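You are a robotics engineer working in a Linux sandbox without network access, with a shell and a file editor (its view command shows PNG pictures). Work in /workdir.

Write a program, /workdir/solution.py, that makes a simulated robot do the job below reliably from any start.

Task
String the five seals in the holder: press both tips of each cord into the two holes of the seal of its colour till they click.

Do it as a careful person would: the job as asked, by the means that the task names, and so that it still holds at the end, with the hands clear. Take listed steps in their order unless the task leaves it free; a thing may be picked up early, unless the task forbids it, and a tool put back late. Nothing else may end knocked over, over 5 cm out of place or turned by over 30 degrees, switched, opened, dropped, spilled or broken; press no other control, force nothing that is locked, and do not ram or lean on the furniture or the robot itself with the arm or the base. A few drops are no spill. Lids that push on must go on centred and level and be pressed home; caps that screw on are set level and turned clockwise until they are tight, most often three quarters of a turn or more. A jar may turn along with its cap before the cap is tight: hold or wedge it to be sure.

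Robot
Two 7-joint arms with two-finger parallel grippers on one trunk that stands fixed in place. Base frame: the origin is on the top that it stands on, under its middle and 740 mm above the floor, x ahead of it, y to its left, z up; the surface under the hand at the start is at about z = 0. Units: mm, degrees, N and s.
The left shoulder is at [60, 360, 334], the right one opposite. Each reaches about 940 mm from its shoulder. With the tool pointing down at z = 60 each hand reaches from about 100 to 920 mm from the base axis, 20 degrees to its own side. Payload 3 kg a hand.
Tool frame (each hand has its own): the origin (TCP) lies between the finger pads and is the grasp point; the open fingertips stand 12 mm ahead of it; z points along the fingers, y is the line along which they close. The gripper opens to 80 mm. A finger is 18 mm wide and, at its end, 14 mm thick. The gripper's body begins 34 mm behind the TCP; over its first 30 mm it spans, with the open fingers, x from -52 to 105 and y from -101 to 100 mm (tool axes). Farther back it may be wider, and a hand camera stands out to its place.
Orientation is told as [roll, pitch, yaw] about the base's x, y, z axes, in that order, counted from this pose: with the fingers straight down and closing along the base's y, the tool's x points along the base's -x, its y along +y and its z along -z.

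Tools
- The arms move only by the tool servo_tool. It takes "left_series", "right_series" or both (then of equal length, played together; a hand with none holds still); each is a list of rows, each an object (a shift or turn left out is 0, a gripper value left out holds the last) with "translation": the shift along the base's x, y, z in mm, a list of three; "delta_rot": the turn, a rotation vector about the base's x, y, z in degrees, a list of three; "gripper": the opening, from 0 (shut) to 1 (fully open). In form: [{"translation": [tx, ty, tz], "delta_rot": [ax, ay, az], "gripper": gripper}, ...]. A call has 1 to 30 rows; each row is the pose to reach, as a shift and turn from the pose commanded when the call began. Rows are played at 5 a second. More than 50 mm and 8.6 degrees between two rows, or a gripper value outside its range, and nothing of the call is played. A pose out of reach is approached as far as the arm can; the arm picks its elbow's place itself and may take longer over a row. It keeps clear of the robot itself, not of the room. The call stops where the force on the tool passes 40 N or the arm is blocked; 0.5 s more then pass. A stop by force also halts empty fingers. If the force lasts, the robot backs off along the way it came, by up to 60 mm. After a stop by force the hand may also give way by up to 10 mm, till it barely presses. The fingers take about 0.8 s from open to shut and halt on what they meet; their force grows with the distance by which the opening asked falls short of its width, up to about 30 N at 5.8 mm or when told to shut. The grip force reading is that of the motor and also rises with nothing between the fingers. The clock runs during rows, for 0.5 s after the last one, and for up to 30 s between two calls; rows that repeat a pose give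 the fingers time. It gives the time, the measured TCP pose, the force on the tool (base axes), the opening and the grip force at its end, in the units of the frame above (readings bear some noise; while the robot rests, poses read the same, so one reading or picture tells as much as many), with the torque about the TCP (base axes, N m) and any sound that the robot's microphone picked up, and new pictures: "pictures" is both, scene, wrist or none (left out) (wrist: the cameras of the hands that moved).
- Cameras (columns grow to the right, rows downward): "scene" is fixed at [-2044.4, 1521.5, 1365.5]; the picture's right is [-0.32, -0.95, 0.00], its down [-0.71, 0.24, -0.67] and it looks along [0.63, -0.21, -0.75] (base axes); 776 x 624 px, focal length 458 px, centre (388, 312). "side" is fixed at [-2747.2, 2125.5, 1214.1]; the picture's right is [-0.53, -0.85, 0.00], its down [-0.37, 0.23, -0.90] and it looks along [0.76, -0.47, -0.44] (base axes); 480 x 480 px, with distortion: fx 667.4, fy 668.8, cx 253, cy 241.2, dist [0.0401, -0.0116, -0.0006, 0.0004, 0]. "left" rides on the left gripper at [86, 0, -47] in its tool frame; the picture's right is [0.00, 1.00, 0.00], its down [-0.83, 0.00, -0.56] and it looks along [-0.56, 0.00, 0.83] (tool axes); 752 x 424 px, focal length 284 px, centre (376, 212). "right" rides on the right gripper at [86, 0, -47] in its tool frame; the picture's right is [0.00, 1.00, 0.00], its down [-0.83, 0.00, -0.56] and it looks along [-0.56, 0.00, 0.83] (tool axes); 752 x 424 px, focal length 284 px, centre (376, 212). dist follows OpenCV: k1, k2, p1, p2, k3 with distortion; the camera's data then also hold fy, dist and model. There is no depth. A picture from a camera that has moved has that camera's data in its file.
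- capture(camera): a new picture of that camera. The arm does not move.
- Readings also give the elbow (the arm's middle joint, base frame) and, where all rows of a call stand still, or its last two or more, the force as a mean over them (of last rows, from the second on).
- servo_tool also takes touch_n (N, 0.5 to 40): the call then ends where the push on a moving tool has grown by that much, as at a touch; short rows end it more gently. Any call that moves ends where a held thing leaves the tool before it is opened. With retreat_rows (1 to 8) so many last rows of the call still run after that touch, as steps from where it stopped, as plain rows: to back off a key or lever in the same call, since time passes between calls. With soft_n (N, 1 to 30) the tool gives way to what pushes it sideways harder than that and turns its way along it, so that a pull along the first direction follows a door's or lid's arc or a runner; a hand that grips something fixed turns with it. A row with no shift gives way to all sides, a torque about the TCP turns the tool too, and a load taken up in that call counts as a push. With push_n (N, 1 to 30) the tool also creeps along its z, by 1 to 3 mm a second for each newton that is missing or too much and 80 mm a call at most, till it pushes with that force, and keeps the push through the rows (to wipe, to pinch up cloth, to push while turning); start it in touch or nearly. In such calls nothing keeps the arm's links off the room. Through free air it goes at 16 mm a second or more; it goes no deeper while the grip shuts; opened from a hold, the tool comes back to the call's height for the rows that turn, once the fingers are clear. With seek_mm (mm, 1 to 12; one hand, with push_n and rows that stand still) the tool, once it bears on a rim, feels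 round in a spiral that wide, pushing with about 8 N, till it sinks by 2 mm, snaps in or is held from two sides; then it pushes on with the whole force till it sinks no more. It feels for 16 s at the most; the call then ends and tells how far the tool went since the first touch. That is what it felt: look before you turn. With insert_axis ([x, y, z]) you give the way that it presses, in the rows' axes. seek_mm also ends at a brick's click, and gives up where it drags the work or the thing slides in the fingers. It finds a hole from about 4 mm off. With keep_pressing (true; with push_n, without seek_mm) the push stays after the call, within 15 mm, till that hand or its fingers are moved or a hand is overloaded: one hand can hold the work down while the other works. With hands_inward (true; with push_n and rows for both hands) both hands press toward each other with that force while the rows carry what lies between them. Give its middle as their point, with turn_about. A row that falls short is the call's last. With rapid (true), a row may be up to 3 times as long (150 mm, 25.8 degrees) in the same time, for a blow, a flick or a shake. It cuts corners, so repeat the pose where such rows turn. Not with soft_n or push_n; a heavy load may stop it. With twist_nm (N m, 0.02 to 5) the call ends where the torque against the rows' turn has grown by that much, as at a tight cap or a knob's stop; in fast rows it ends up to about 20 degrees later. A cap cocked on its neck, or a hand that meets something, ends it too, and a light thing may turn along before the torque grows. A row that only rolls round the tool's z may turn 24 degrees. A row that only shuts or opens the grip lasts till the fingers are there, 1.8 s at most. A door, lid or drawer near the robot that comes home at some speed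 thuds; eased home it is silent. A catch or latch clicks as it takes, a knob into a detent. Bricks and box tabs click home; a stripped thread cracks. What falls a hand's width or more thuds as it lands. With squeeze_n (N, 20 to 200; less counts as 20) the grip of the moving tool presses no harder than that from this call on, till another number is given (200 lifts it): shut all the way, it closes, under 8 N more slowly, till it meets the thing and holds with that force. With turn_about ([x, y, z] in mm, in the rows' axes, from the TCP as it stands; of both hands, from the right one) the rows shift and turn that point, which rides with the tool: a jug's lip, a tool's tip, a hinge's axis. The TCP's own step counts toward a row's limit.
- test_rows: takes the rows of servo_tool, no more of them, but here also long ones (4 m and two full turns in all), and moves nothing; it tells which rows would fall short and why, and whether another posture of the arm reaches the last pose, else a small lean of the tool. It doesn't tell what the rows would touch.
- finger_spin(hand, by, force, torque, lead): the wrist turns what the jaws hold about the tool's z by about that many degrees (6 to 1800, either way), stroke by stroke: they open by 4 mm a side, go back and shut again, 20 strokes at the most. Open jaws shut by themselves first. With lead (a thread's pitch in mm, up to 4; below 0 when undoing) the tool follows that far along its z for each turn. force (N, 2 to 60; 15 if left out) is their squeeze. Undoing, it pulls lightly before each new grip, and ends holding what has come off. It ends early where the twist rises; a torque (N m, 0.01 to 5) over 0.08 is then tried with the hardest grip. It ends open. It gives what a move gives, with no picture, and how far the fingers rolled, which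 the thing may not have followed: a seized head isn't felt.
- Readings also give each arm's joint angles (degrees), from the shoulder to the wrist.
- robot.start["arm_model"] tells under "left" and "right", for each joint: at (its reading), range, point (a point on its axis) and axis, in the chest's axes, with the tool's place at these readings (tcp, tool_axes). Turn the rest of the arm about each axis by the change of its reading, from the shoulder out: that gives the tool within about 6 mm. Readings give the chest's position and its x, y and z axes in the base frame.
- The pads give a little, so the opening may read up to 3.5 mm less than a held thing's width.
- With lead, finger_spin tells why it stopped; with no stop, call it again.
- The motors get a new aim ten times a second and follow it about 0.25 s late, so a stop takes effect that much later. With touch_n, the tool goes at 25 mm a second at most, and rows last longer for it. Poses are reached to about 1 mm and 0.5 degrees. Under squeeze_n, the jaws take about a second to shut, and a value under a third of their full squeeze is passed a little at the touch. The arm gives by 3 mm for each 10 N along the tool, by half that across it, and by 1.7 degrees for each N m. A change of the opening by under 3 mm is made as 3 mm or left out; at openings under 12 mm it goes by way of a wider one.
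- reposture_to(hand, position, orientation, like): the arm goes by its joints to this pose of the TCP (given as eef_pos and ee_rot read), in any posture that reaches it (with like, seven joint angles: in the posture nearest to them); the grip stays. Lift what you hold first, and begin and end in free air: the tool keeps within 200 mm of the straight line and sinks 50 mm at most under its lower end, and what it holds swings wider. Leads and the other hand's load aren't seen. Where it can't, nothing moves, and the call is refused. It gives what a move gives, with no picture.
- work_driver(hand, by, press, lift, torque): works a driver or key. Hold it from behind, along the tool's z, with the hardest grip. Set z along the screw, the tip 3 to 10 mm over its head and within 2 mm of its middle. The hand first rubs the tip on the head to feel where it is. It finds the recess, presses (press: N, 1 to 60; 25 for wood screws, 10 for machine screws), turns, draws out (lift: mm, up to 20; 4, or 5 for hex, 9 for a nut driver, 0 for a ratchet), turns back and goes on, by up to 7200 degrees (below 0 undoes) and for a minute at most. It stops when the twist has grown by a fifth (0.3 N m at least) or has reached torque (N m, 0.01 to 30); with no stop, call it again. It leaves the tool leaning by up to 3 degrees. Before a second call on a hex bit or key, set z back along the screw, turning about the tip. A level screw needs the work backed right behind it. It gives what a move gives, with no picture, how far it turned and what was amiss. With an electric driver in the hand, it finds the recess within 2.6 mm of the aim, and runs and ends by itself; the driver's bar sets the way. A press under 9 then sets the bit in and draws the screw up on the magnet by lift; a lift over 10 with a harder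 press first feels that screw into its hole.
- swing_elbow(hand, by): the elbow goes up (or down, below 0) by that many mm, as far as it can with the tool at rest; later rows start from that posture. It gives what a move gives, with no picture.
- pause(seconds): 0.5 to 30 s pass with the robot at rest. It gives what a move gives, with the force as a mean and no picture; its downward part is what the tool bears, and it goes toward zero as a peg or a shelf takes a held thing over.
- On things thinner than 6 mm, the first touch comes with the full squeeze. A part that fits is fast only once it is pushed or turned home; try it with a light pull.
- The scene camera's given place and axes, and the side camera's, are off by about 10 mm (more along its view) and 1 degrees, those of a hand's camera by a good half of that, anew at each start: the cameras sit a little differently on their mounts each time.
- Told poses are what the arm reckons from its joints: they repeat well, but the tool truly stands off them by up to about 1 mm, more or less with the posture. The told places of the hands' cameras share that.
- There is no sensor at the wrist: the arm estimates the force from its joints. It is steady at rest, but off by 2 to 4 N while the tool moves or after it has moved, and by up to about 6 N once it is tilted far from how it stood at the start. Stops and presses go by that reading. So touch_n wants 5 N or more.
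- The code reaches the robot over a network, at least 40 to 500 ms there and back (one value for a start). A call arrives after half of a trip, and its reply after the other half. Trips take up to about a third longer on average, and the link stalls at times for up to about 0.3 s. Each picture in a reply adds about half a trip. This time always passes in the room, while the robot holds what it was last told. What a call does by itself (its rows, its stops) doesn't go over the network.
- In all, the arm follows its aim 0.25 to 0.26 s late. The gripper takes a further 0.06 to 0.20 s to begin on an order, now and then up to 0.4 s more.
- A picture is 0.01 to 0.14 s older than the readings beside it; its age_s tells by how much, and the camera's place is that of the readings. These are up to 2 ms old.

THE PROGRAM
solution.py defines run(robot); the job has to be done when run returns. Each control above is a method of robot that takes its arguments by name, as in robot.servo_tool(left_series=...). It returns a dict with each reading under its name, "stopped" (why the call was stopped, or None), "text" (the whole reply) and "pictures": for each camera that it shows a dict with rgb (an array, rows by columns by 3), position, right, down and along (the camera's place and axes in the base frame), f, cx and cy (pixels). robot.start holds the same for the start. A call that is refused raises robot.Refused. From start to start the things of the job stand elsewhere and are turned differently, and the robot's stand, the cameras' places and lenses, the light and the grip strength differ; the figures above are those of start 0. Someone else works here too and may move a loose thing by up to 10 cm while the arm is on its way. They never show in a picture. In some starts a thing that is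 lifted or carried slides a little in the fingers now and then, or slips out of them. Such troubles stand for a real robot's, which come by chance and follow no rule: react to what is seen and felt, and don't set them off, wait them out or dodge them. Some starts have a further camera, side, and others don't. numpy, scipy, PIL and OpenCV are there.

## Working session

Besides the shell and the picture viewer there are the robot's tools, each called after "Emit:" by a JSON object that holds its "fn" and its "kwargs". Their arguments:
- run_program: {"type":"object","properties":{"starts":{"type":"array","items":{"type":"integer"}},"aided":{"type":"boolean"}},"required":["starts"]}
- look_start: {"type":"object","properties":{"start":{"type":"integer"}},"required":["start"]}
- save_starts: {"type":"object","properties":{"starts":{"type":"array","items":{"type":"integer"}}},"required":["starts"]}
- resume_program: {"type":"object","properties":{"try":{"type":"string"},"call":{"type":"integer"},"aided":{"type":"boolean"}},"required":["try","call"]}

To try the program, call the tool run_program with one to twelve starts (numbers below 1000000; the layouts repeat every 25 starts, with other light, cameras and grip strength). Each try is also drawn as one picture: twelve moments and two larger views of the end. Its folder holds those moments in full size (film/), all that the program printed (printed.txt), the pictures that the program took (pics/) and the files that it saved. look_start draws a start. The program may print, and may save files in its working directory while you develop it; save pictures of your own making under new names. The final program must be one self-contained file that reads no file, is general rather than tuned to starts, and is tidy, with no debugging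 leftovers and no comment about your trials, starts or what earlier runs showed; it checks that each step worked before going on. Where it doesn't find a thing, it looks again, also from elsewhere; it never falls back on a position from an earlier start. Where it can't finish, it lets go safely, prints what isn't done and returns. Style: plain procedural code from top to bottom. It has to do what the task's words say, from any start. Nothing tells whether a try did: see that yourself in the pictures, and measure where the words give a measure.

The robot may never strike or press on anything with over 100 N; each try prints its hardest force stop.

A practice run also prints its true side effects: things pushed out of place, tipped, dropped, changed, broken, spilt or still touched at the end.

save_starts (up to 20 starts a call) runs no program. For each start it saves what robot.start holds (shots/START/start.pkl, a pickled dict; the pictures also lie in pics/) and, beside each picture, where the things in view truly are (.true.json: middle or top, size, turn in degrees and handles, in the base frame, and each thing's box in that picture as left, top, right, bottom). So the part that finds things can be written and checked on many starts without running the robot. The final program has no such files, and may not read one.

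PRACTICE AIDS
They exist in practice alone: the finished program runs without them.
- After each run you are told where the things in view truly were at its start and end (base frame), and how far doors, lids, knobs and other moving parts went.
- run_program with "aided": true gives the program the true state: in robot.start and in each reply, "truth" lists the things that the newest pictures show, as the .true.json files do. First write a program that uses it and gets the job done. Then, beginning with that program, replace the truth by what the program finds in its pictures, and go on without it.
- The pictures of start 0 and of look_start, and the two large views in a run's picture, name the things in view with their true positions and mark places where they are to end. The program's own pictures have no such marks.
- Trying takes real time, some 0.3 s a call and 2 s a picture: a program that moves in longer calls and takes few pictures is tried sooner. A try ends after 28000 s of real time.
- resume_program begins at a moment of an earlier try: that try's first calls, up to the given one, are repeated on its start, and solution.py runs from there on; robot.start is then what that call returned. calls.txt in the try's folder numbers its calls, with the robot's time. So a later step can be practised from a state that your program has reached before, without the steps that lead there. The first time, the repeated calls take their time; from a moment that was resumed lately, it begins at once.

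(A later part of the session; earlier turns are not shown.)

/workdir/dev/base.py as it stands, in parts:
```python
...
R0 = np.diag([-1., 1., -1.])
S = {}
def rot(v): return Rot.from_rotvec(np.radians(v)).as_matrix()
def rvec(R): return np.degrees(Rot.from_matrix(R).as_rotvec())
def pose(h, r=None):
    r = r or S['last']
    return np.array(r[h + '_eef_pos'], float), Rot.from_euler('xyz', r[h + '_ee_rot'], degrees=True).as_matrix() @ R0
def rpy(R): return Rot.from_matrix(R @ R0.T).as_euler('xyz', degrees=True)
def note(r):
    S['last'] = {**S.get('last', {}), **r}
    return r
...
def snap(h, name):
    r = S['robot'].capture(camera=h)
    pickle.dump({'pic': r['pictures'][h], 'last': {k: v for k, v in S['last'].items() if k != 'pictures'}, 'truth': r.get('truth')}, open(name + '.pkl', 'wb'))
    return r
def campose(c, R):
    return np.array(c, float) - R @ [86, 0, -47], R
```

View /workdir/runs/004_start3/film.png

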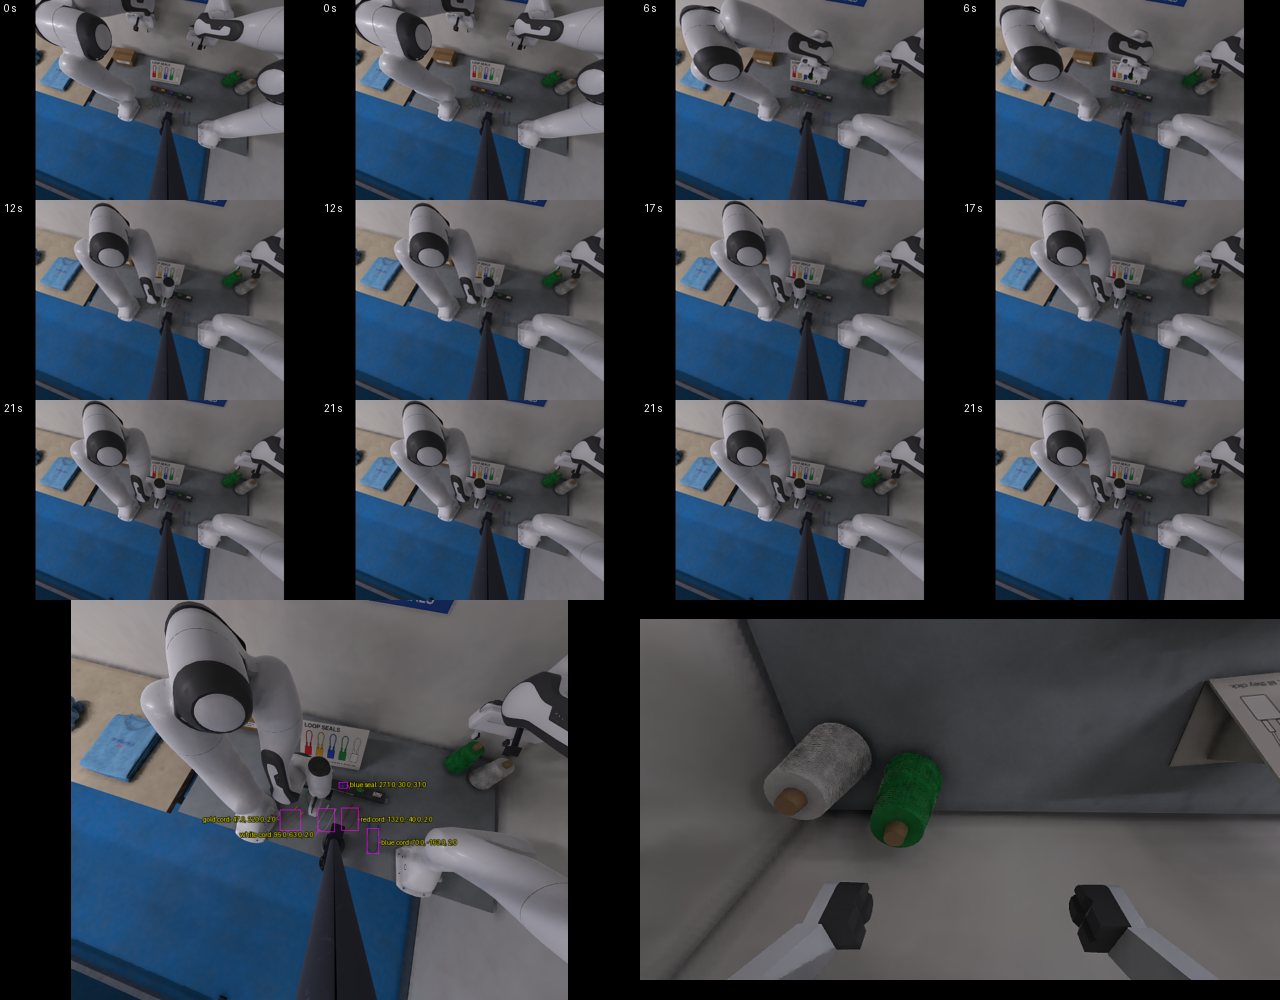

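```bash
cd /workdir; cat > dev/mont.py <<'E'
import sys, cv2, numpy as np
out=sys.argv[1]; cols=int(sys.argv[2]); sc=float(sys.argv[3]); fs=sys.argv[4:]
ims=[]
for f in fs:
    crop=None
    if ':' in f: f,c=f.split(':'); crop=list(map(int,c.split(',')))
    im=cv2.imread(f)
    if crop: im=im[crop[1]:crop[3],crop[0]:crop[2]]
    im=cv2.resize(im,None,fx=sc,fy=sc,interpolation=cv2.INTER_CUBIC if sc>1 else cv2.INTER_AREA)
    cv2.putText(im,f.split('/')[-1][:-4],(4,14),0,0.5,(0,255,255),1)
    ims.append(im)
H=max(i.shape[0] for i in ims); W=max(i.shape[1] for i in ims)
ims=[cv2.copyMakeBorder(i,0,H-i.shape[0],0,W-i.shape[1],0) for i in ims]
while len(ims)%cols: ims.append(np.zeros_like(ims[0]))
cv2.imwrite(out,np.vstack([np.hstack(ims[i:i+cols]) for i in range(0,len(ims),cols)]))
E
P=runs/004_start3/pics; python3 dev/mont.py /tmp/m.png 2 1.3 $P/004_left.png $P/006_left.png $P/009_left.png $P/011_left.png $P/014_left.png $P/020_left.png
```

```text
(no output)
```

View /tmp/m.png

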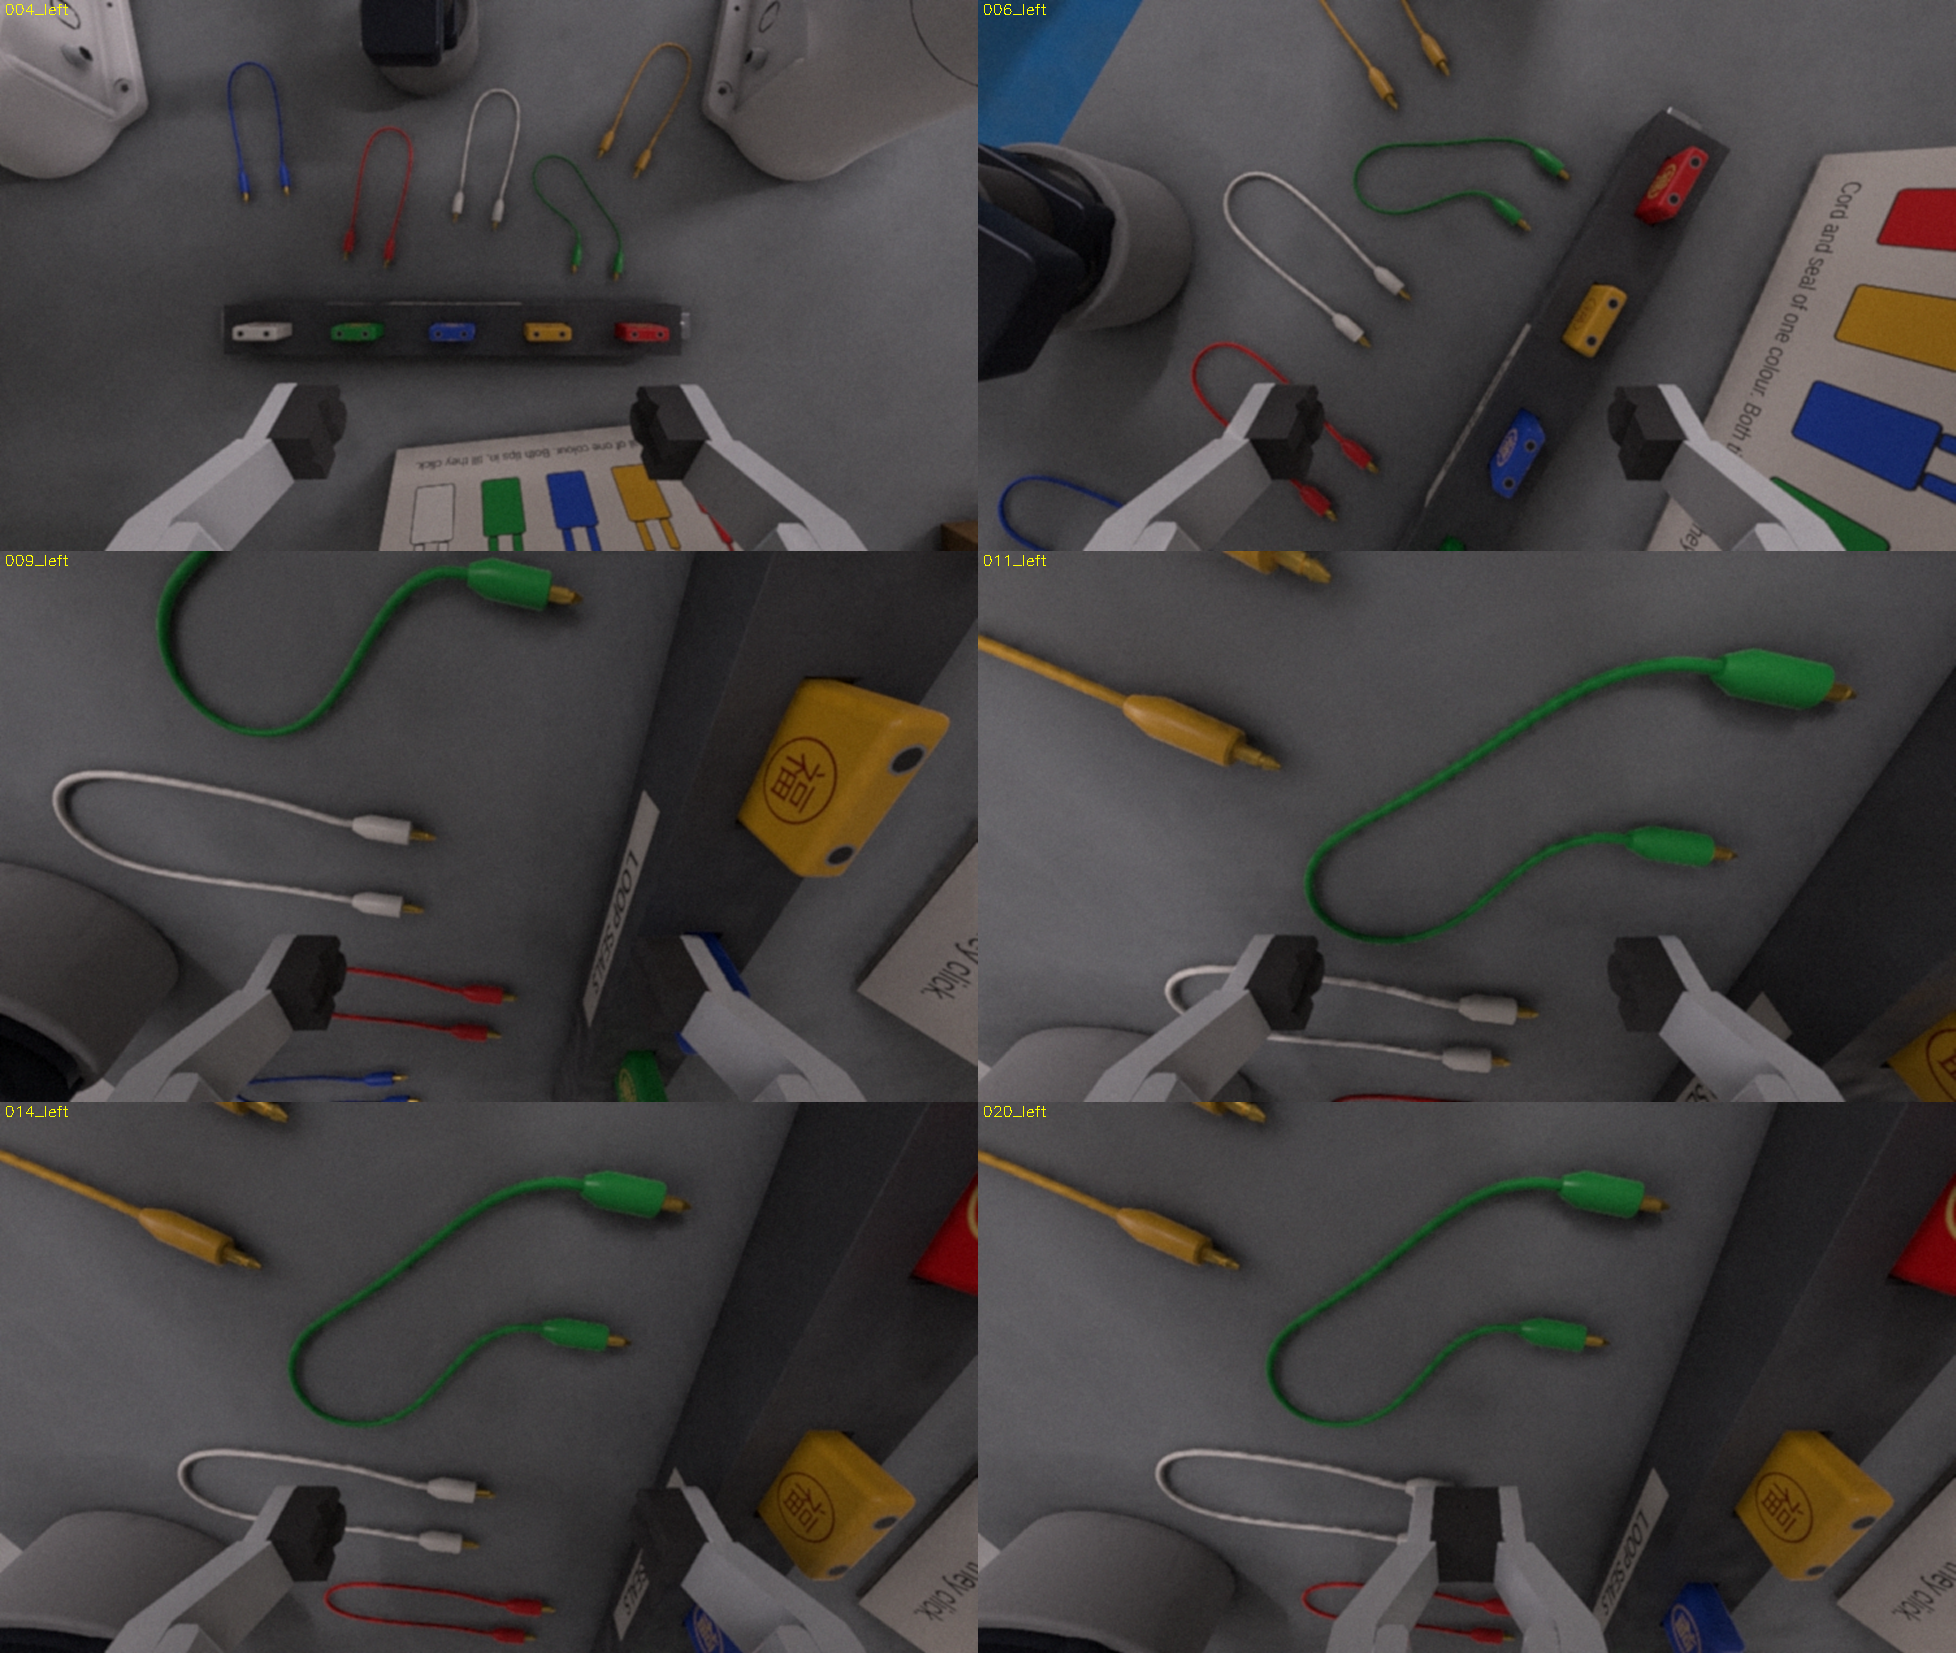

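```bash
cd /workdir; cat > /tmp/z.py <<'E'
import pickle, numpy as np, cv2, json
def proj(p,X):
    q=np.atleast_2d(X)-np.array(p['position']); z=q@p['along']
    return np.stack([p['cx']+p['f']*(q@p['right'])/z, p['cy']+p['f']*(q@p['down'])/z],-1)
tiles=[]
for s,c in ((19,'scene'),(19,'side'),(11,'scene'),(4,'scene')):
    d=pickle.load(open(f'shots/{s}/start.pkl','rb'))
    p=d['pictures'][c]; print(p['position'],p['f'])
    u,v=proj(p,[100,0,400])[0]
    k=p['f']/np.linalg.norm(np.array(p['position'])-[100,0,400])
    w=int(1200*k)
    im=cv2.getRectSubPix(p['rgb'],(w,w),(float(u),float(v)))
    im=cv2.resize(im,(700,700),interpolation=cv2.INTER_CUBIC)
    for z in range(0,1000,100):
        a=(proj(p,[0,0,z])[0]-[u,v])*700/w+350
        cv2.circle(im,tuple(a.astype(int)),2,(255,0,0),-1)
    tiles.append(im)
im=np.vstack([np.hstack(tiles[i*2:i*2+2]) for i in range(2)])
cv2.imwrite('/tmp/z.png',im[...,::-1])
for s in range(25):
    d=pickle.load(open(f'shots/{s}/start.pkl','rb'))
    if 'side' in d['pictures']: print(s,d['pictures']['side']['position'],end=';')
E
python3 /tmp/z.py
```

```text
[ 370.6 1870.3 1567.3] 425.4
[-2822.2  2124.6  1015.6] 667.4
[-2175.3  1771.6   861.2] 668.3
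[-1415.8  -551.   1521.5] 433.7
0 [-2747.2  2125.5  1214.1];1 [-2659.1  1541.1   918.3];2 [-2086.8  1750.3   978.8];3 [ 430.7 2728.3  969. ];4 [ 298.7 3506.1 1574.5];5 [-2407.   -516.3   879.7];6 [ 506.9 2167.4  994.8];7 [ 416.  2238.5  838.7];8 [ 192.3 3165.2 1264.3];9 [ 322.4 3128.2 1229.4];10 [-3552.9  1933.6   739. ];11 [-2779.1  2153.9  1087.6];12 [ 318.4 3247.4  923.7];13 [-2346.3  -456.4  1136.5];14 [ 498.1 2548.8  877.3];15 [ 197.2 3160.7 1147.1];17 [-2224.3    19.9  1058.6];18 [ 495.7 2759.4  677.1];19 [-2822.2  2124.6  1015.6];20 [ 351.7 2398.3  751.4];21 [ 391.3 2383.8  774.9];22 [-1927.5  -545.3   825.7];23 [-2149.4  -288.    734.7];24 [ 518.  2289.3  864.7];
```

View /tmp/z.png

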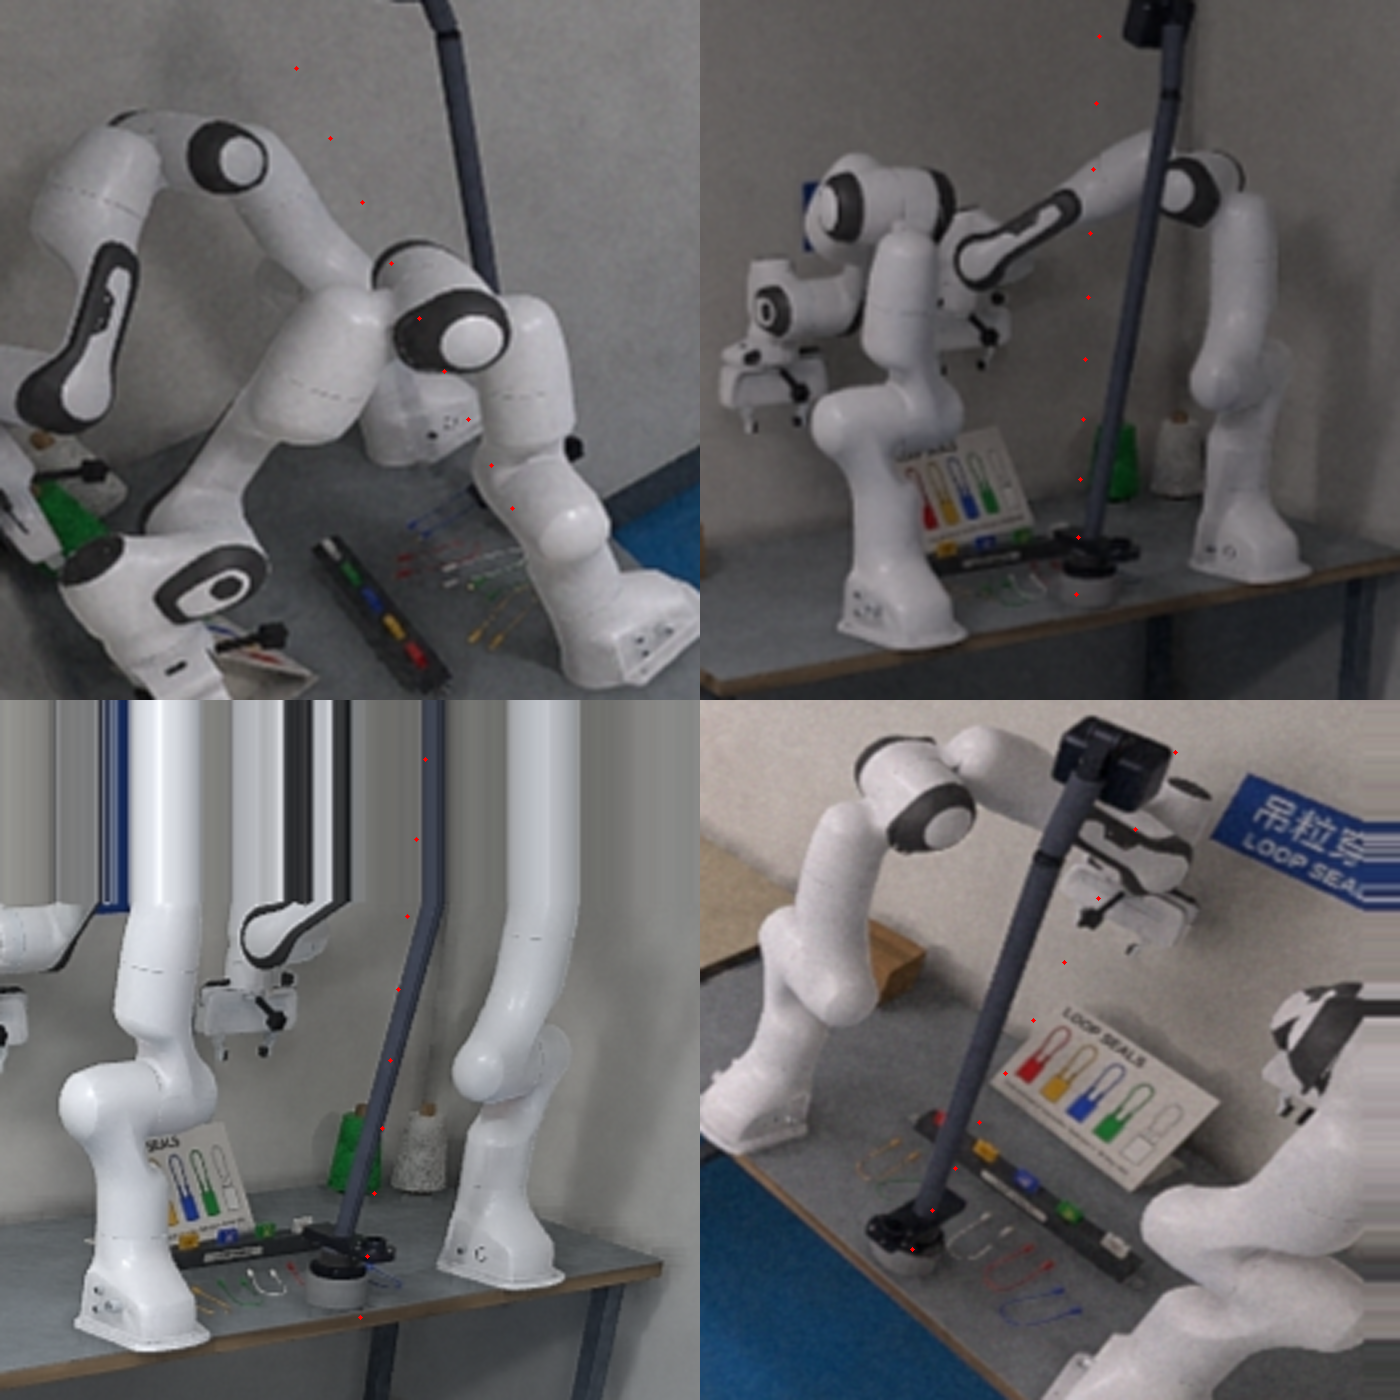

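```bash
cd /workdir; cat > dev/kin.py <<'E'
SIDE = {'left': 1, 'right': -1}
LIMITS = np.array([[-164, 164], [-99, 99], [-164, 164], [6, 174], [-164, 164], [-33, 179], [-209, 119]], float)
UPPER, FORE, KNEE, OFFSET, REACH = 316.0, 384.0, 82.5, 88.0, 207.0
def shoulder(h): return np.array([60.0, 360.0 * SIDE[h], 334.0])
def unit(v):
    v = np.asarray(v, float)
    return v / np.maximum(np.linalg.norm(v, axis=-1, keepdims=True), 1e-9)
def dot(a, b): return np.sum(a * b, -1)
def spin(R, axis, a):
    i, j = (axis + 1) % 3, (axis + 2) % 3
    c, s = np.cos(a)[:, None], np.sin(a)[:, None]
    out = R.copy()
    out[:, :, i] = c * R[:, :, i] + s * R[:, :, j]
    out[:, :, j] = c * R[:, :, j] - s * R[:, :, i]
    return out
def frames(h, q):
    """origin and axes of links 1..7 and the tool"""
    a = np.radians(np.atleast_2d(q)); m = -SIDE[h]; n = len(a)
    p = np.tile(shoulder(h), (n, 1))
    R1 = spin(np.tile(np.eye(3), (n, 1, 1)), 2, m * a[:, 0])
    R2 = spin(R1, 1, a[:, 1])
    R3 = spin(R2, 2, m * a[:, 2])
    e = p + R3 @ [KNEE, 0, UPPER]
    R4 = spin(R3, 1, a[:, 3])
    w = e + R4 @ [-KNEE, 0, FORE]
    R5 = spin(R4, 2, m * a[:, 4])
    R6 = spin(R5, 1, a[:, 5])
    t = w + R6 @ [-OFFSET, 0, REACH]
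    R7 = spin(R6, 2, m * a[:, 6])
    return [(p, R1), (p, R2), (e, R3), (e, R4), (w, R5), (w, R6), (t, R7)]
def ik(h, p, R, q7):
    """p (n,3), R (n,3,3), q7 (n,) -> (n,4,7) with nan where none"""
    m = -SIDE[h]; n = len(q7)
    R6 = spin(R, 2, -m * np.radians(q7))
    d = p - R6 @ [-OFFSET, 0, REACH] - shoulder(h)
    L = np.linalg.norm(d, axis=1)
    a, b = np.hypot(UPPER, KNEE), np.hypot(FORE, KNEE)
    out = np.full((n, 4, 7), np.nan)
    with np.errstate(invalid='ignore'):
        q4 = np.arccos((L * L - a * a - b * b) / (2 * a * b)) + np.arctan2(KNEE, UPPER) + np.arctan2(KNEE, FORE)
        dx = KNEE * np.cos(q4) - UPPER * np.sin(q4) - KNEE
        dz = KNEE * np.sin(q4) + UPPER * np.cos(q4) + FORE
        d6 = np.einsum('nij,ni->nj', R6, d)
        half = np.arccos(dz / np.hypot(d6[:, 0], d6[:, 2]))
    for i, sign in enumerate((1, -1)):
        q6 = np.arctan2(-d6[:, 0], d6[:, 2]) + sign * half
        R5 = spin(R6, 1, -q6)
        d5 = np.einsum('nij,ni->nj', R5, d)
        q5 = np.arctan2(d5[:, 1], -d5[:, 0])
        R3 = spin(spin(R5, 2, -q5), 1, -q4)
        for j, s in enumerate((1, -1)):
            q2 = s * np.arccos(np.clip(R3[:, 2, 2], -1, 1))
            q1 = np.arctan2(s * R3[:, 1, 2], s * R3[:, 0, 2])
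            q3 = np.arctan2(s * R3[:, 2, 1], -s * R3[:, 2, 0])
            out[:, 2 * i + j] = np.degrees(np.stack([m * q1, q2, m * q3, q4, m * q5, (q6 + 1.5) % (2 * np.pi) - 1.5, np.radians(q7)], 1))
    return out
def postures(h, p, R, step=3.0, spare=4.0):
    q7 = np.arange(LIMITS[6, 0] + spare, LIMITS[6, 1] - spare, step)
    q = ik(h, np.tile(p, (len(q7), 1)).astype(float), np.tile(R, (len(q7), 1, 1)), q7).reshape(-1, 7)
    return q[np.all((q >= LIMITS[:, 0] + spare) & (q <= LIMITS[:, 1] - spare), 1)]
E
cat > /tmp/t.py <<'E'
exec(open('dev/base.py').read()); exec(open('dev/kin.py').read())
np.set_printoptions(precision=1,suppress=True,linewidth=200)
for s in range(6):
    d=pickle.load(open(f'shots/{s}/start.pkl','rb'))
    for h in SIDE:
        q=np.array(d['arm_model'][h]['at']); p,R=pose(h,d)
        t,Rt=frames(h,q)[-1]
        Q=ik(h,t,Rt,q[6:7])[0]
        print(h,t[0]-p,rvec(Rt[0]@R.T),np.nanmin(np.abs(Q-q).max(1)))
print(frames('left',[76.7, 17.1, -25.1, 165.2, -83.8, -7.3, 46.4])[-1])
E
python3 /tmp/t.py
```

```text
left [ 0.1  0.1 -0. ] [ 0.  0. -0.] 3.197442310920451e-14
right [ 0.1 -0.1 -0. ] [ 0. -0. -0.] 7.283063041541027e-14
left [ 0.1 -0.   0.1] [-0. -0. -0.] 3.552713678800501e-14
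right [-0.2  0.1 -0. ] [-0.  0.  0.] 2.1316282072803006e-14
left [ 0.2 -0.  -0.1] [-0. -0.  0.] 6.394884621840902e-14
right [ 0.2 -0.  -0.1] [-0.  0.  0.] 2.8199664825478976e-14
left [ 0.   0.  -0.1] [-0. -0.  0.] 2.842170943040401e-14
right [-0. -0.  0.] [-0.  0.  0.] 2.460254222569347e-13
left [-0.1  0.1 -0.2] [ 0. -0.  0.] 4.263256414560601e-14
right [ 0.1 -0.1  0.3] [-0. -0.  0.] 3.730349362740526e-14
left [ 0.2 -0.1  0.1] [-0.  0.  0.] 2.842170943040401e-14
right [-0.1  0.1  0. ] [ 0. -0. -0.] 1.4566126083082054e-13
(array([[153.1, 114.9,  25.1]]), array([[[-0.,  1., -0.],
        [ 1.,  0., -0.],
        [-0., -0., -1.]]]))
```

```bash
cd /workdir; cat > /tmp/t.py <<'E'
exec(open('dev/base.py').read()); exec(open('dev/kin.py').read())
np.set_printoptions(precision=1,suppress=True,linewidth=200)
def load(n): return pickle.load(open(f'runs/004_start3/{n}.pkl','rb'))['pic']
def ortho(p,z,x0,x1,y0,y1,k):
    X,Y=np.meshgrid(np.arange(x1,x0,-1/k),np.arange(y1,y0,-1/k),indexing='ij')
    q=np.stack([X,Y,X*0+z],-1)-p['position']; d=q@p['along']
    im=cv2.remap(p['rgb'],(p['cx']+p['f']*(q@p['right'])/d).astype('f'),(p['cy']+p['f']*(q@p['down'])/d).astype('f'),cv2.INTER_CUBIC)
    im=(255*(im/255.)**0.6).astype('uint8')
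    for x in range(-500,700,50):
        for y in range(-500,500,50):
            cv2.circle(im,(int((y1-y)*k),int((x1-x)*k)),2 if (x%100 or y%100) else 3,(255,255,0) if x or y else (255,0,0),-1)
    return im
a=load('a0')
cv2.imwrite('/tmp/z.png',np.vstack([ortho(a,0,-60,400,-400,450,1.6),ortho(a,54,220,320,-200,225,3.2)])[...,::-1])
E
python3 /tmp/t.py
```

```text
(no output)
```

View /tmp/z.png

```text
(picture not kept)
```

```bash
cd /workdir; cat > dev/col.py <<'E'
def grid(xs, ys, zs, r): return [(x, y, z, r) for x in xs for y in ys for z in zs]
# spheres in the frames of frames(): links 2..7
SHELL = {
 1: [(0, 30, 0, 60), (0, 80, 0, 60), (0, 30, 70, 60), (0, 0, 120, 60), (0, 0, 170, 60)],
 2: [(-82, 0, -100, 60), (-82, 0, -60, 52), (0, 60, 0, 56), (0, 20, 0, 56)],
 3: [(0, -20, 0, 56), (0, -60, 0, 56), (-80, 0, 60, 56), (-82, 0, 95, 60)],
 4: [(0, 0, -260, 60), (0, 0, -220, 60), (0, 50, -180, 50), (0, 80, -140, 35), (0, 85, -110, 35), (0, 90, -80, 35), (0, 95, -50, 35), (0, 55, 0, 55), (0, 80, 0, 52)],
 5: [(0, 0, 0, 52), (-45, 0, 0, 50), (-85, 0, 10, 50), (-85, 0, -35, 50), (-88, 0, 50, 46), (-88, 0, 70, 46)],
 6: [(0, 50, -125, 28), (0, 68, -122, 24)] + grid([-12, 12], np.linspace(-84, 84, 9), [-90, -70, -52], 20) + [(88, 0, -52, 24), (60, 0, -75, 16), (40, 0, -85, 16)],
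}
SHELL = {k: np.array(v, float) for k, v in SHELL.items()}
def box_gap(P, c, half):
    d = np.abs(P - c) - half
    return np.linalg.norm(np.maximum(d, 0), axis=-1) + np.minimum(d.max(-1), 0)
def rod_gap(P, a, b, r):
    a = np.array(a, float); u = np.array(b, float) - a
    t = np.clip((P - a) @ u / (u @ u), 0, 1)
    return np.linalg.norm(P - a - t[..., None] * u, axis=-1) - r
def spheres(h, q):
    F = frames(h, q)
    P = np.concatenate([F[k][0][:, None] + np.einsum('nij,sj->nsi', F[k][1], s[:, :3]) for k, s in SHELL.items()], 1)
    return P
RAD = np.concatenate([s[:, 3] for s in SHELL.values()])
LINK = np.concatenate([np.full(len(s), k) for k, s in SHELL.items()])
def clearance(h, q, yc=30, chartx=335, detail=False):
    P = spheres(h, q); g = {}
    g['table'] = P[..., 2]
    g['wall'] = 625 - P[..., 0]
    g['holder'] = np.minimum(box_gap(P, [271, yc, 19], [22, 200, 19]), box_gap(P, [271, yc, 30], [6, 178, 24]))
    g['pole'] = np.minimum(np.minimum(rod_gap(P, [0, 0, 100], [-160, 0, 900], 22), rod_gap(P, [0, 0, 0], [0, 0, 50], 52)), box_gap(P, [10, 0, 95], [75, 35, 20]))
    g['chart'] = np.maximum((chartx - P[..., 0]) * 0.9 + P[..., 2] * 0.43, P[..., 2] - 180)
    b = np.minimum(*[np.minimum(rod_gap(P, [60, y, 0], [60, y, 334], 70), box_gap(P, [10, y, 40], [100, 95, 60])) for y in (360, -360)])
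    g['base'] = np.where(LINK >= 4, b, 999)
    if detail: return {k: (v - RAD).min(1) for k, v in g.items()}
    return (np.min(list(g.values()), 0) - RAD).min(1)
def tool(az, tilt, flip=False, roll=0):
    """tool z points down and toward azimuth az; camera on the upper side unless flip"""
    R = rot([0, 0, az]) @ rot([roll, 0, 0]) @ rot([0, -tilt, 0]) @ R0
    return R if flip else R @ np.diag([-1., -1, 1])
E
cat > /tmp/t.py <<'E'
for f in 'base','kin','col': exec(open(f'dev/{f}.py').read())
np.set_printoptions(precision=0,suppress=True,linewidth=200)
def best(h,p,R,**k):
    q=postures(h,np.array(p,float),R,step=5)
    if not len(q): return -99,None
    c=clearance(h,q,**k)
    m=np.minimum(q-LIMITS[:,0],LIMITS[:,1]-q).min(1)
    m=np.where(c>3,m,-1); i=m.argmax()
    return m[i],q[i]
print('insertion, tilt 45, right arm: joint margin by azimuth of tool z')
azs=range(-180,180,15)
print('     ',' '.join(f'{a:4d}' for a in azs))
for y in range(-240,250,40):
    print(f'{y:5d}',' '.join(f'{best("right",[271,y,72],tool(a,45),yc=np.clip(y,-70,80))[0]:4.0f}' for a in azs))
for tilt in (0,45):
  for x in (110,160,210):
    print('pick tilt',tilt,'x',x)
    for y in range(-240,250,60):
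        print(f'{y:5d}',' '.join(f'{best("right",[x,y,15],tool(a,tilt))[0]:4.0f}' for a in azs))
E
python3 /tmp/t.py | sed 's/ -99/   ./g; s/  -1 /   x /g; s/  -1$/   x/'
```

```text
insertion, tilt 45, right arm: joint margin by azimuth of tool z
      -180 -165 -150 -135 -120 -105  -90  -75  -60  -45  -30  -15    0   15   30   45   60   75   90  105  120  135  150  165
 -240    x    x    x    x    x    x   18   13    7    7    8   10    4    .    .    .    5   11   17    x    x    x    x    x
 -200    x    x    x    x    x    x   25   20   14    8    x   12   10    .    .    .    .   10   16    x    x    x    x    x
 -160    x    x    x    x    x    x   30   26   20   14    9    5   16    9    .    .    .   10   17    x    x    x    x    x
 -120    x    x    x    x    x    x   36   32   28   21   15   10   18   14    7    .    .   11   18    x    x    x    x    x
  -80    x    x    x    x    x    x   42   39   33   28   21   16   18   20   13    .    .   12   20    x    x    x    x    x
  -40    x    x    x    x    x    x   48   44   40   34   28   22   19   26   19   10    4   15   22    x    x    x    x    x
    0    x    x    x    x    x    x   54   51   47   41   34   28   25   30   25   15    7   15   25    x    x    x    x    x
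   40    x    x    x    x    x    x   61   58   54   48   42   36   30   32   31   19   10   16   28    x    x    x    x    x
   80    x    x    x    x    x    x   61   63   61   55   50   42   36   36   37   24   14   16   30    x    x    x    x    x
  120    x    x    x    x    x    x   55   58   61   63   57   50   44   40   43   28   17   18   30    x    x    x    x    x
  160    x    x    x    x    x    x   49   52   55    x   63   57   51   47   47   32   20   20   32    x    x    x    x    x
  200    x    x    x    x    x    x   41   38   48    x    x   62   58   54   53   38   24   23   33    x    x    x    x    x
  240    x    x    x    x    .    .   20    x    x    x    x    x   60   61   57   44   28   26   36    x    x    x    x    x
pick tilt 0 x 110
 -240    .    .    .    .    .    .    .    .    .    .    .    .    .    .    .    .    .    .    .    .    .    .    .    .
 -180    x    x   12    x    x    x    x    x   12    x    x    x    x    x   12   12   12   12   12   12   12    x    x    x
 -120    x    x    x    x   21   21   21   21   21   21   21   21    x    x    x    x   21   21    x    x    x    x   21   21
  -60    x    x    x    x    x    x    x    x   19   19   19    x    x    x    x    x    x    x    x    x    x    x    x    x
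    0    x    x    x    x    x    x    x    x    x    x    x    x    x    x    x    x    x    x    x    x    x    x    x    x
   60    x    x    x    x    x    x    x    x    x    x    x    x    x    x   32   32   32    x    x    x    x    x    x    x
  120    x   29   38    x    x    x    x   42   42    x    x    x    x   42   42   42   42   42   42   42   39    x    x    x
  180    x    x    x    x   52   52   52   52   52   52   52    x    x    x    x    x   52    x    x    x    x    x   24    x
  240    x    x    x    x    x    x    x    x    x    x    x    x    x    x    x    x    x    x    x    x    x    x    x    x
pick tilt 0 x 160
 -240    x    x    x    x    x    x    x    x    x    x    x    x    8    8    8    8    8    8    x    x    x    x    x    x
 -180   15   15   15    x    x   15   15   15   15    x    x    x   15    x   15   15   15   15   15   15   15    x    x    x
 -120   23   23   23   23   23   23   23   23   23   23   23    x    x    x   23   23   23   23   23   23   23   23   23   23
  -60    x   17    x    x    x    x    x   17   17   17   17    x    x    x    x    x    x    x    x   17   17    x    x    x
    0    x    x    x    x    x    x    x    x    x    x   25    x    x    x   25    x    x    x    x    x    x    x    x    x
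   60    x    x    x    x   34   34    x    x    x    x    x    x    x    x   34   34   34   34    x    x    x    x    x   31
  120   41   41   41   43   44   44   44   44   44   44   44    x    x    x   44   44   44   44   44   44   34   29   41   41
  180   51    x    x    x   53   53   53   53   53   53   53    x    x    x    x    x   53   53   53   44    x    x   39   50
  240    x    x    x    x    x    x    x   59   59   59   59    x   59    x    x    x    x    x    x    x    x    x    x    x
pick tilt 0 x 210
 -240   13    x    x   13   13   13    x    x    x   13   13   13   13   13   13   13    x   13    x    x    x   13   13   13
 -180   19   19   19   19   19   19   19    x    x    x    x   19   19    x    x    x    x   19   19    x    x    x    x   19
 -120   21   21   21    x    x    x    x    x    x    x    x    x    x    x    x    x    x    x    x    x    x    x    x   21
  -60   19   19    x    x    x    x    x    x    x    x    x    x    x    x    x    x    x    x    x    x    x    x    x   19
    0   27   27    x    x    x    x    x    x    x    x    x    x    x    x    x    x    x    x    x    x    x    x    x   27
   60   35   35    x    x    x    x    x    x    x    x    x    x    x    x    x    x    x    x    x    x    x    x    x   35
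  120   44   44    x    x    x    x    x    x    x    x    x    x    x    x    x    x    x    x    x    x    x    x    x   44
  180   54   54    x    x    x    x    x    x    x    x    x    x    x    x    x    x    x    x    x    x    x    x   44   54
  240   55   58    x    x    x    x    x   58    x    x    x    x   58   58    x    x    x    x    x   34   24   19    x    x
pick tilt 45 x 110
 -240    x    x    x    x    x    x    x    x    x    x    x    x    x    x    x    x    x    x    x    x    x    x    x    x
 -180   10   13   16   19   20   21    x    x    x    x   10    x    x    x    x    x    .    .    .    x    x    x    x    x
 -120   16   20    x    x    x    x    x    x    x    x    x    x    x    x   17   11    x    .    .    9   14   21   14   12
  -60    x   28    x    x    x    x    x    x    x    x    x    x    x    x    x    x    x    .    .    x    x    x    x    x
    0    x    x    x    x    x    x    x    x    x    x    x    x    x    x    x    x    x    .    .    x    x    x    x    x
   60    x    x    x    x    x    x    x    x    x    x    x    x    x    x    x    x    x    .    .    x    x    x    x   35
  120   51   57   59   56   55    x    x    x    x   57   35    x    x    x    x    x    x    x    x    x    x    x    x   45
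  180   58    x    x    x    x    x    x    x    x    x    x    x    x    x   48    x    x    x    x   21   41   49   50   56
  240    x    x    x    x    x    x    x    x    x    x    x    x    x    x    x    x    x    x    x    x    x    x    x    x
pick tilt 45 x 160
 -240   11   13   15   16   16   15    x    x    x    x    x    x    x    x    x    .    .    x    x    x    x    x    x    x
 -180   16   19   21    x    x    x    x    x    x   13    9    x    x    x    x    .    .    .    x    x    x    x    x    x
 -120   22   25    x    x    x    x    x    x    x    x    x    x    x    x   14    8    .    .    x    x    x    x    x    x
  -60   29    x    x    x    x    x    x    x    x    x    x    x    x    x    x    x    .    .    x    x    x    x    x    x
    0   37    x    x    x    x    x    x    x    x    x    x    x    x    x    x    x    x    .    x    x    x    x    x    x
   60   46    x    x    x    x    x    x    x    x    x    x    x    x    x    x    x    x    .    x    x    x    x    x    x
  120   55    x    x    x    x    x    x    x    x   21   57    x    x    x    x    x    x    x    x    x    x    x    x    x
  180   56    x    x    x    x    x    x    x    x    x    x    x    x    x   49   41    x    x    x    x    x    x    x   59
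  240   50    x    x    x    x    x    x    x    x    x    x    x    x    x    x    x    x    x    x    x    x    x   56   53
pick tilt 45 x 210
 -240    x    x    x   21   21   20    x    x    x    x    x    x    x    x    .    .    x    x    x    x   10    9    x    x
 -180    x    x    x    x    x    x    x    x    x    x    9   17    x   11    x    .    .    x    x   19    x    x    x    x
 -120    x    x    x    x    x    x    x    x    x    x    x   14   15   19   12    .    .    x    x    x    x    x    x    x
  -60    x    x    x    x    x    x    x    x    x    x    x    x    x   20    x    x    .    .    x    x    x    x    x    x
    0    x    x    x    x    x    x    x    x    x    x    x    x    x    x    x    x    .    .    x    x    x    x    x    x
   60    x    x    x    x    x    x    x    x    x    x    x    x    x    x    x    x    x    .    x    x    x    x    x    x
  120    x    x    x    x    x    x    x    x    x    x   58   51   45   43    x    x    x    x    x    x    x    x    x    x
  180    x    x    x    x    x    x    x    x    x    x    x   58   56   52   52    x    x    x    x    x    x    x    x    x
  240    x    x    x    x    x    x    x    x    x    x    x    x    x    x    x    x    x    x    x    x    x    x    x    x
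```

```bash
cd /workdir; cat > dev/exp.py <<'E'
np.set_printoptions(precision=1,suppress=True,linewidth=200)
def joints(h): return np.array(S['last'][h+'_joint angles'],float)
def bestq(h,p,R,near=None,**k):
    q=postures(h,np.array(p,float),R,step=3)
    c=clearance(h,q,**k)
    m=np.minimum(q-LIMITS[:,0],LIMITS[:,1]-q).min(1)
    near=joints(h) if near is None else near
    s=np.minimum(m,20)+3*np.minimum(c,15)-0.1*np.linalg.norm(q-near,axis=1)
    return q[s.argmax()]
def go(h,p,R,q=None):
    q=bestq(h,p,R) if q is None else q
    t0=S['last']['time_s']; q0=joints(h)
    print('  path clear', clearance(h,np.linspace(q0,q,30)).min())
    try: r=note(S['robot'].reposture_to(hand=h,position=list(map(float,p)),orientation=rpy(R).tolist(),like=q.tolist()))
    except S['robot'].Refused as e:
        print('REFUSED',e); return
    a,A=pose(h)
    print('go',h,np.array(p,float),'err',a-p,rvec(A@R.T),'q',q,'dq',joints(h)-q,'dt',round(r['time_s']-t0,1),'max',np.abs(q-q0).max().round(),r['stopped'])
    return r
def extra(r):
    return {k:v for k,v in r.items() if not k.startswith(('left_','right_','chest','head')) and k not in('text','pictures','truth')}
def look_at(c,t,up=(0,0,1)):
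    al=unit(np.array(t,float)-c); ri=unit(np.cross(up,al)); dn=np.cross(al,ri)
    Rc=np.array([[0,1,0],[-0.827,0,-0.5623],[-0.5623,0,0.827]]).T
    R=np.stack([ri,dn,al],1)@Rc.T
    R=Rot.from_matrix(R).as_matrix()
    return campose(c,R)
def grip(h,w,n=2,**k):
    r=note(S['robot'].servo_tool(**{h+'_series':[{'gripper':w/80}]*n},**k))
    print('grip',h,w,r[h+'_opening'],r[h+'_grasp_force'],r[h+'_wrist_force'],extra(r))
    return r
def tips(r,name):
    for x in r.get('truth',[]):
        if name in x['name']: print('   T',x)
E
cat dev/base.py dev/kin.py dev/col.py dev/exp.py > solution.py; cat >> solution.py <<'E'
def run(robot):
    S['robot'] = robot; note(robot.start)
    t=time.time()
    r=go('left',[350,150,300],R0); print(r['text'])
    go('right',*look_at([350,-120,330],[350,150,350]))
    snap('right','h0')
    grip('left',20)
    go('left',[350,150,300],rot([0,0,-90])@R0)
    snap('right','h1')
    go('right',*look_at([350,20,300],[350,150,300],up=(0,0,-1)))
    snap('right','h2')
    go('right',[380,-300,320],R0)
    go('left',*look_at([200,200,150],[20,0,80]))
    snap('left','p0')
    go('left',[300,250,300],R0)
    go('left',[380,420,320],R0)
    go('right',*look_at([130,-170,230],[40,0,80]))
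    snap('right','p1')
    go('right',[230,-30,200],tool(0,0))
    for z in (200,120,80,40):
        for x in (60,):
            p,R=pose('right')
            rows=[{'translation':[0,0,z-200]}]+[{'translation':[xx-p[0],30,z-200]} for xx in range(170,40,-5)]
            r=robot.test_rows(right_series=rows); print(z,r['text'][:900])
    print(extra(r))
    print(time.time()-t)
E
```

```text
(no output)
```

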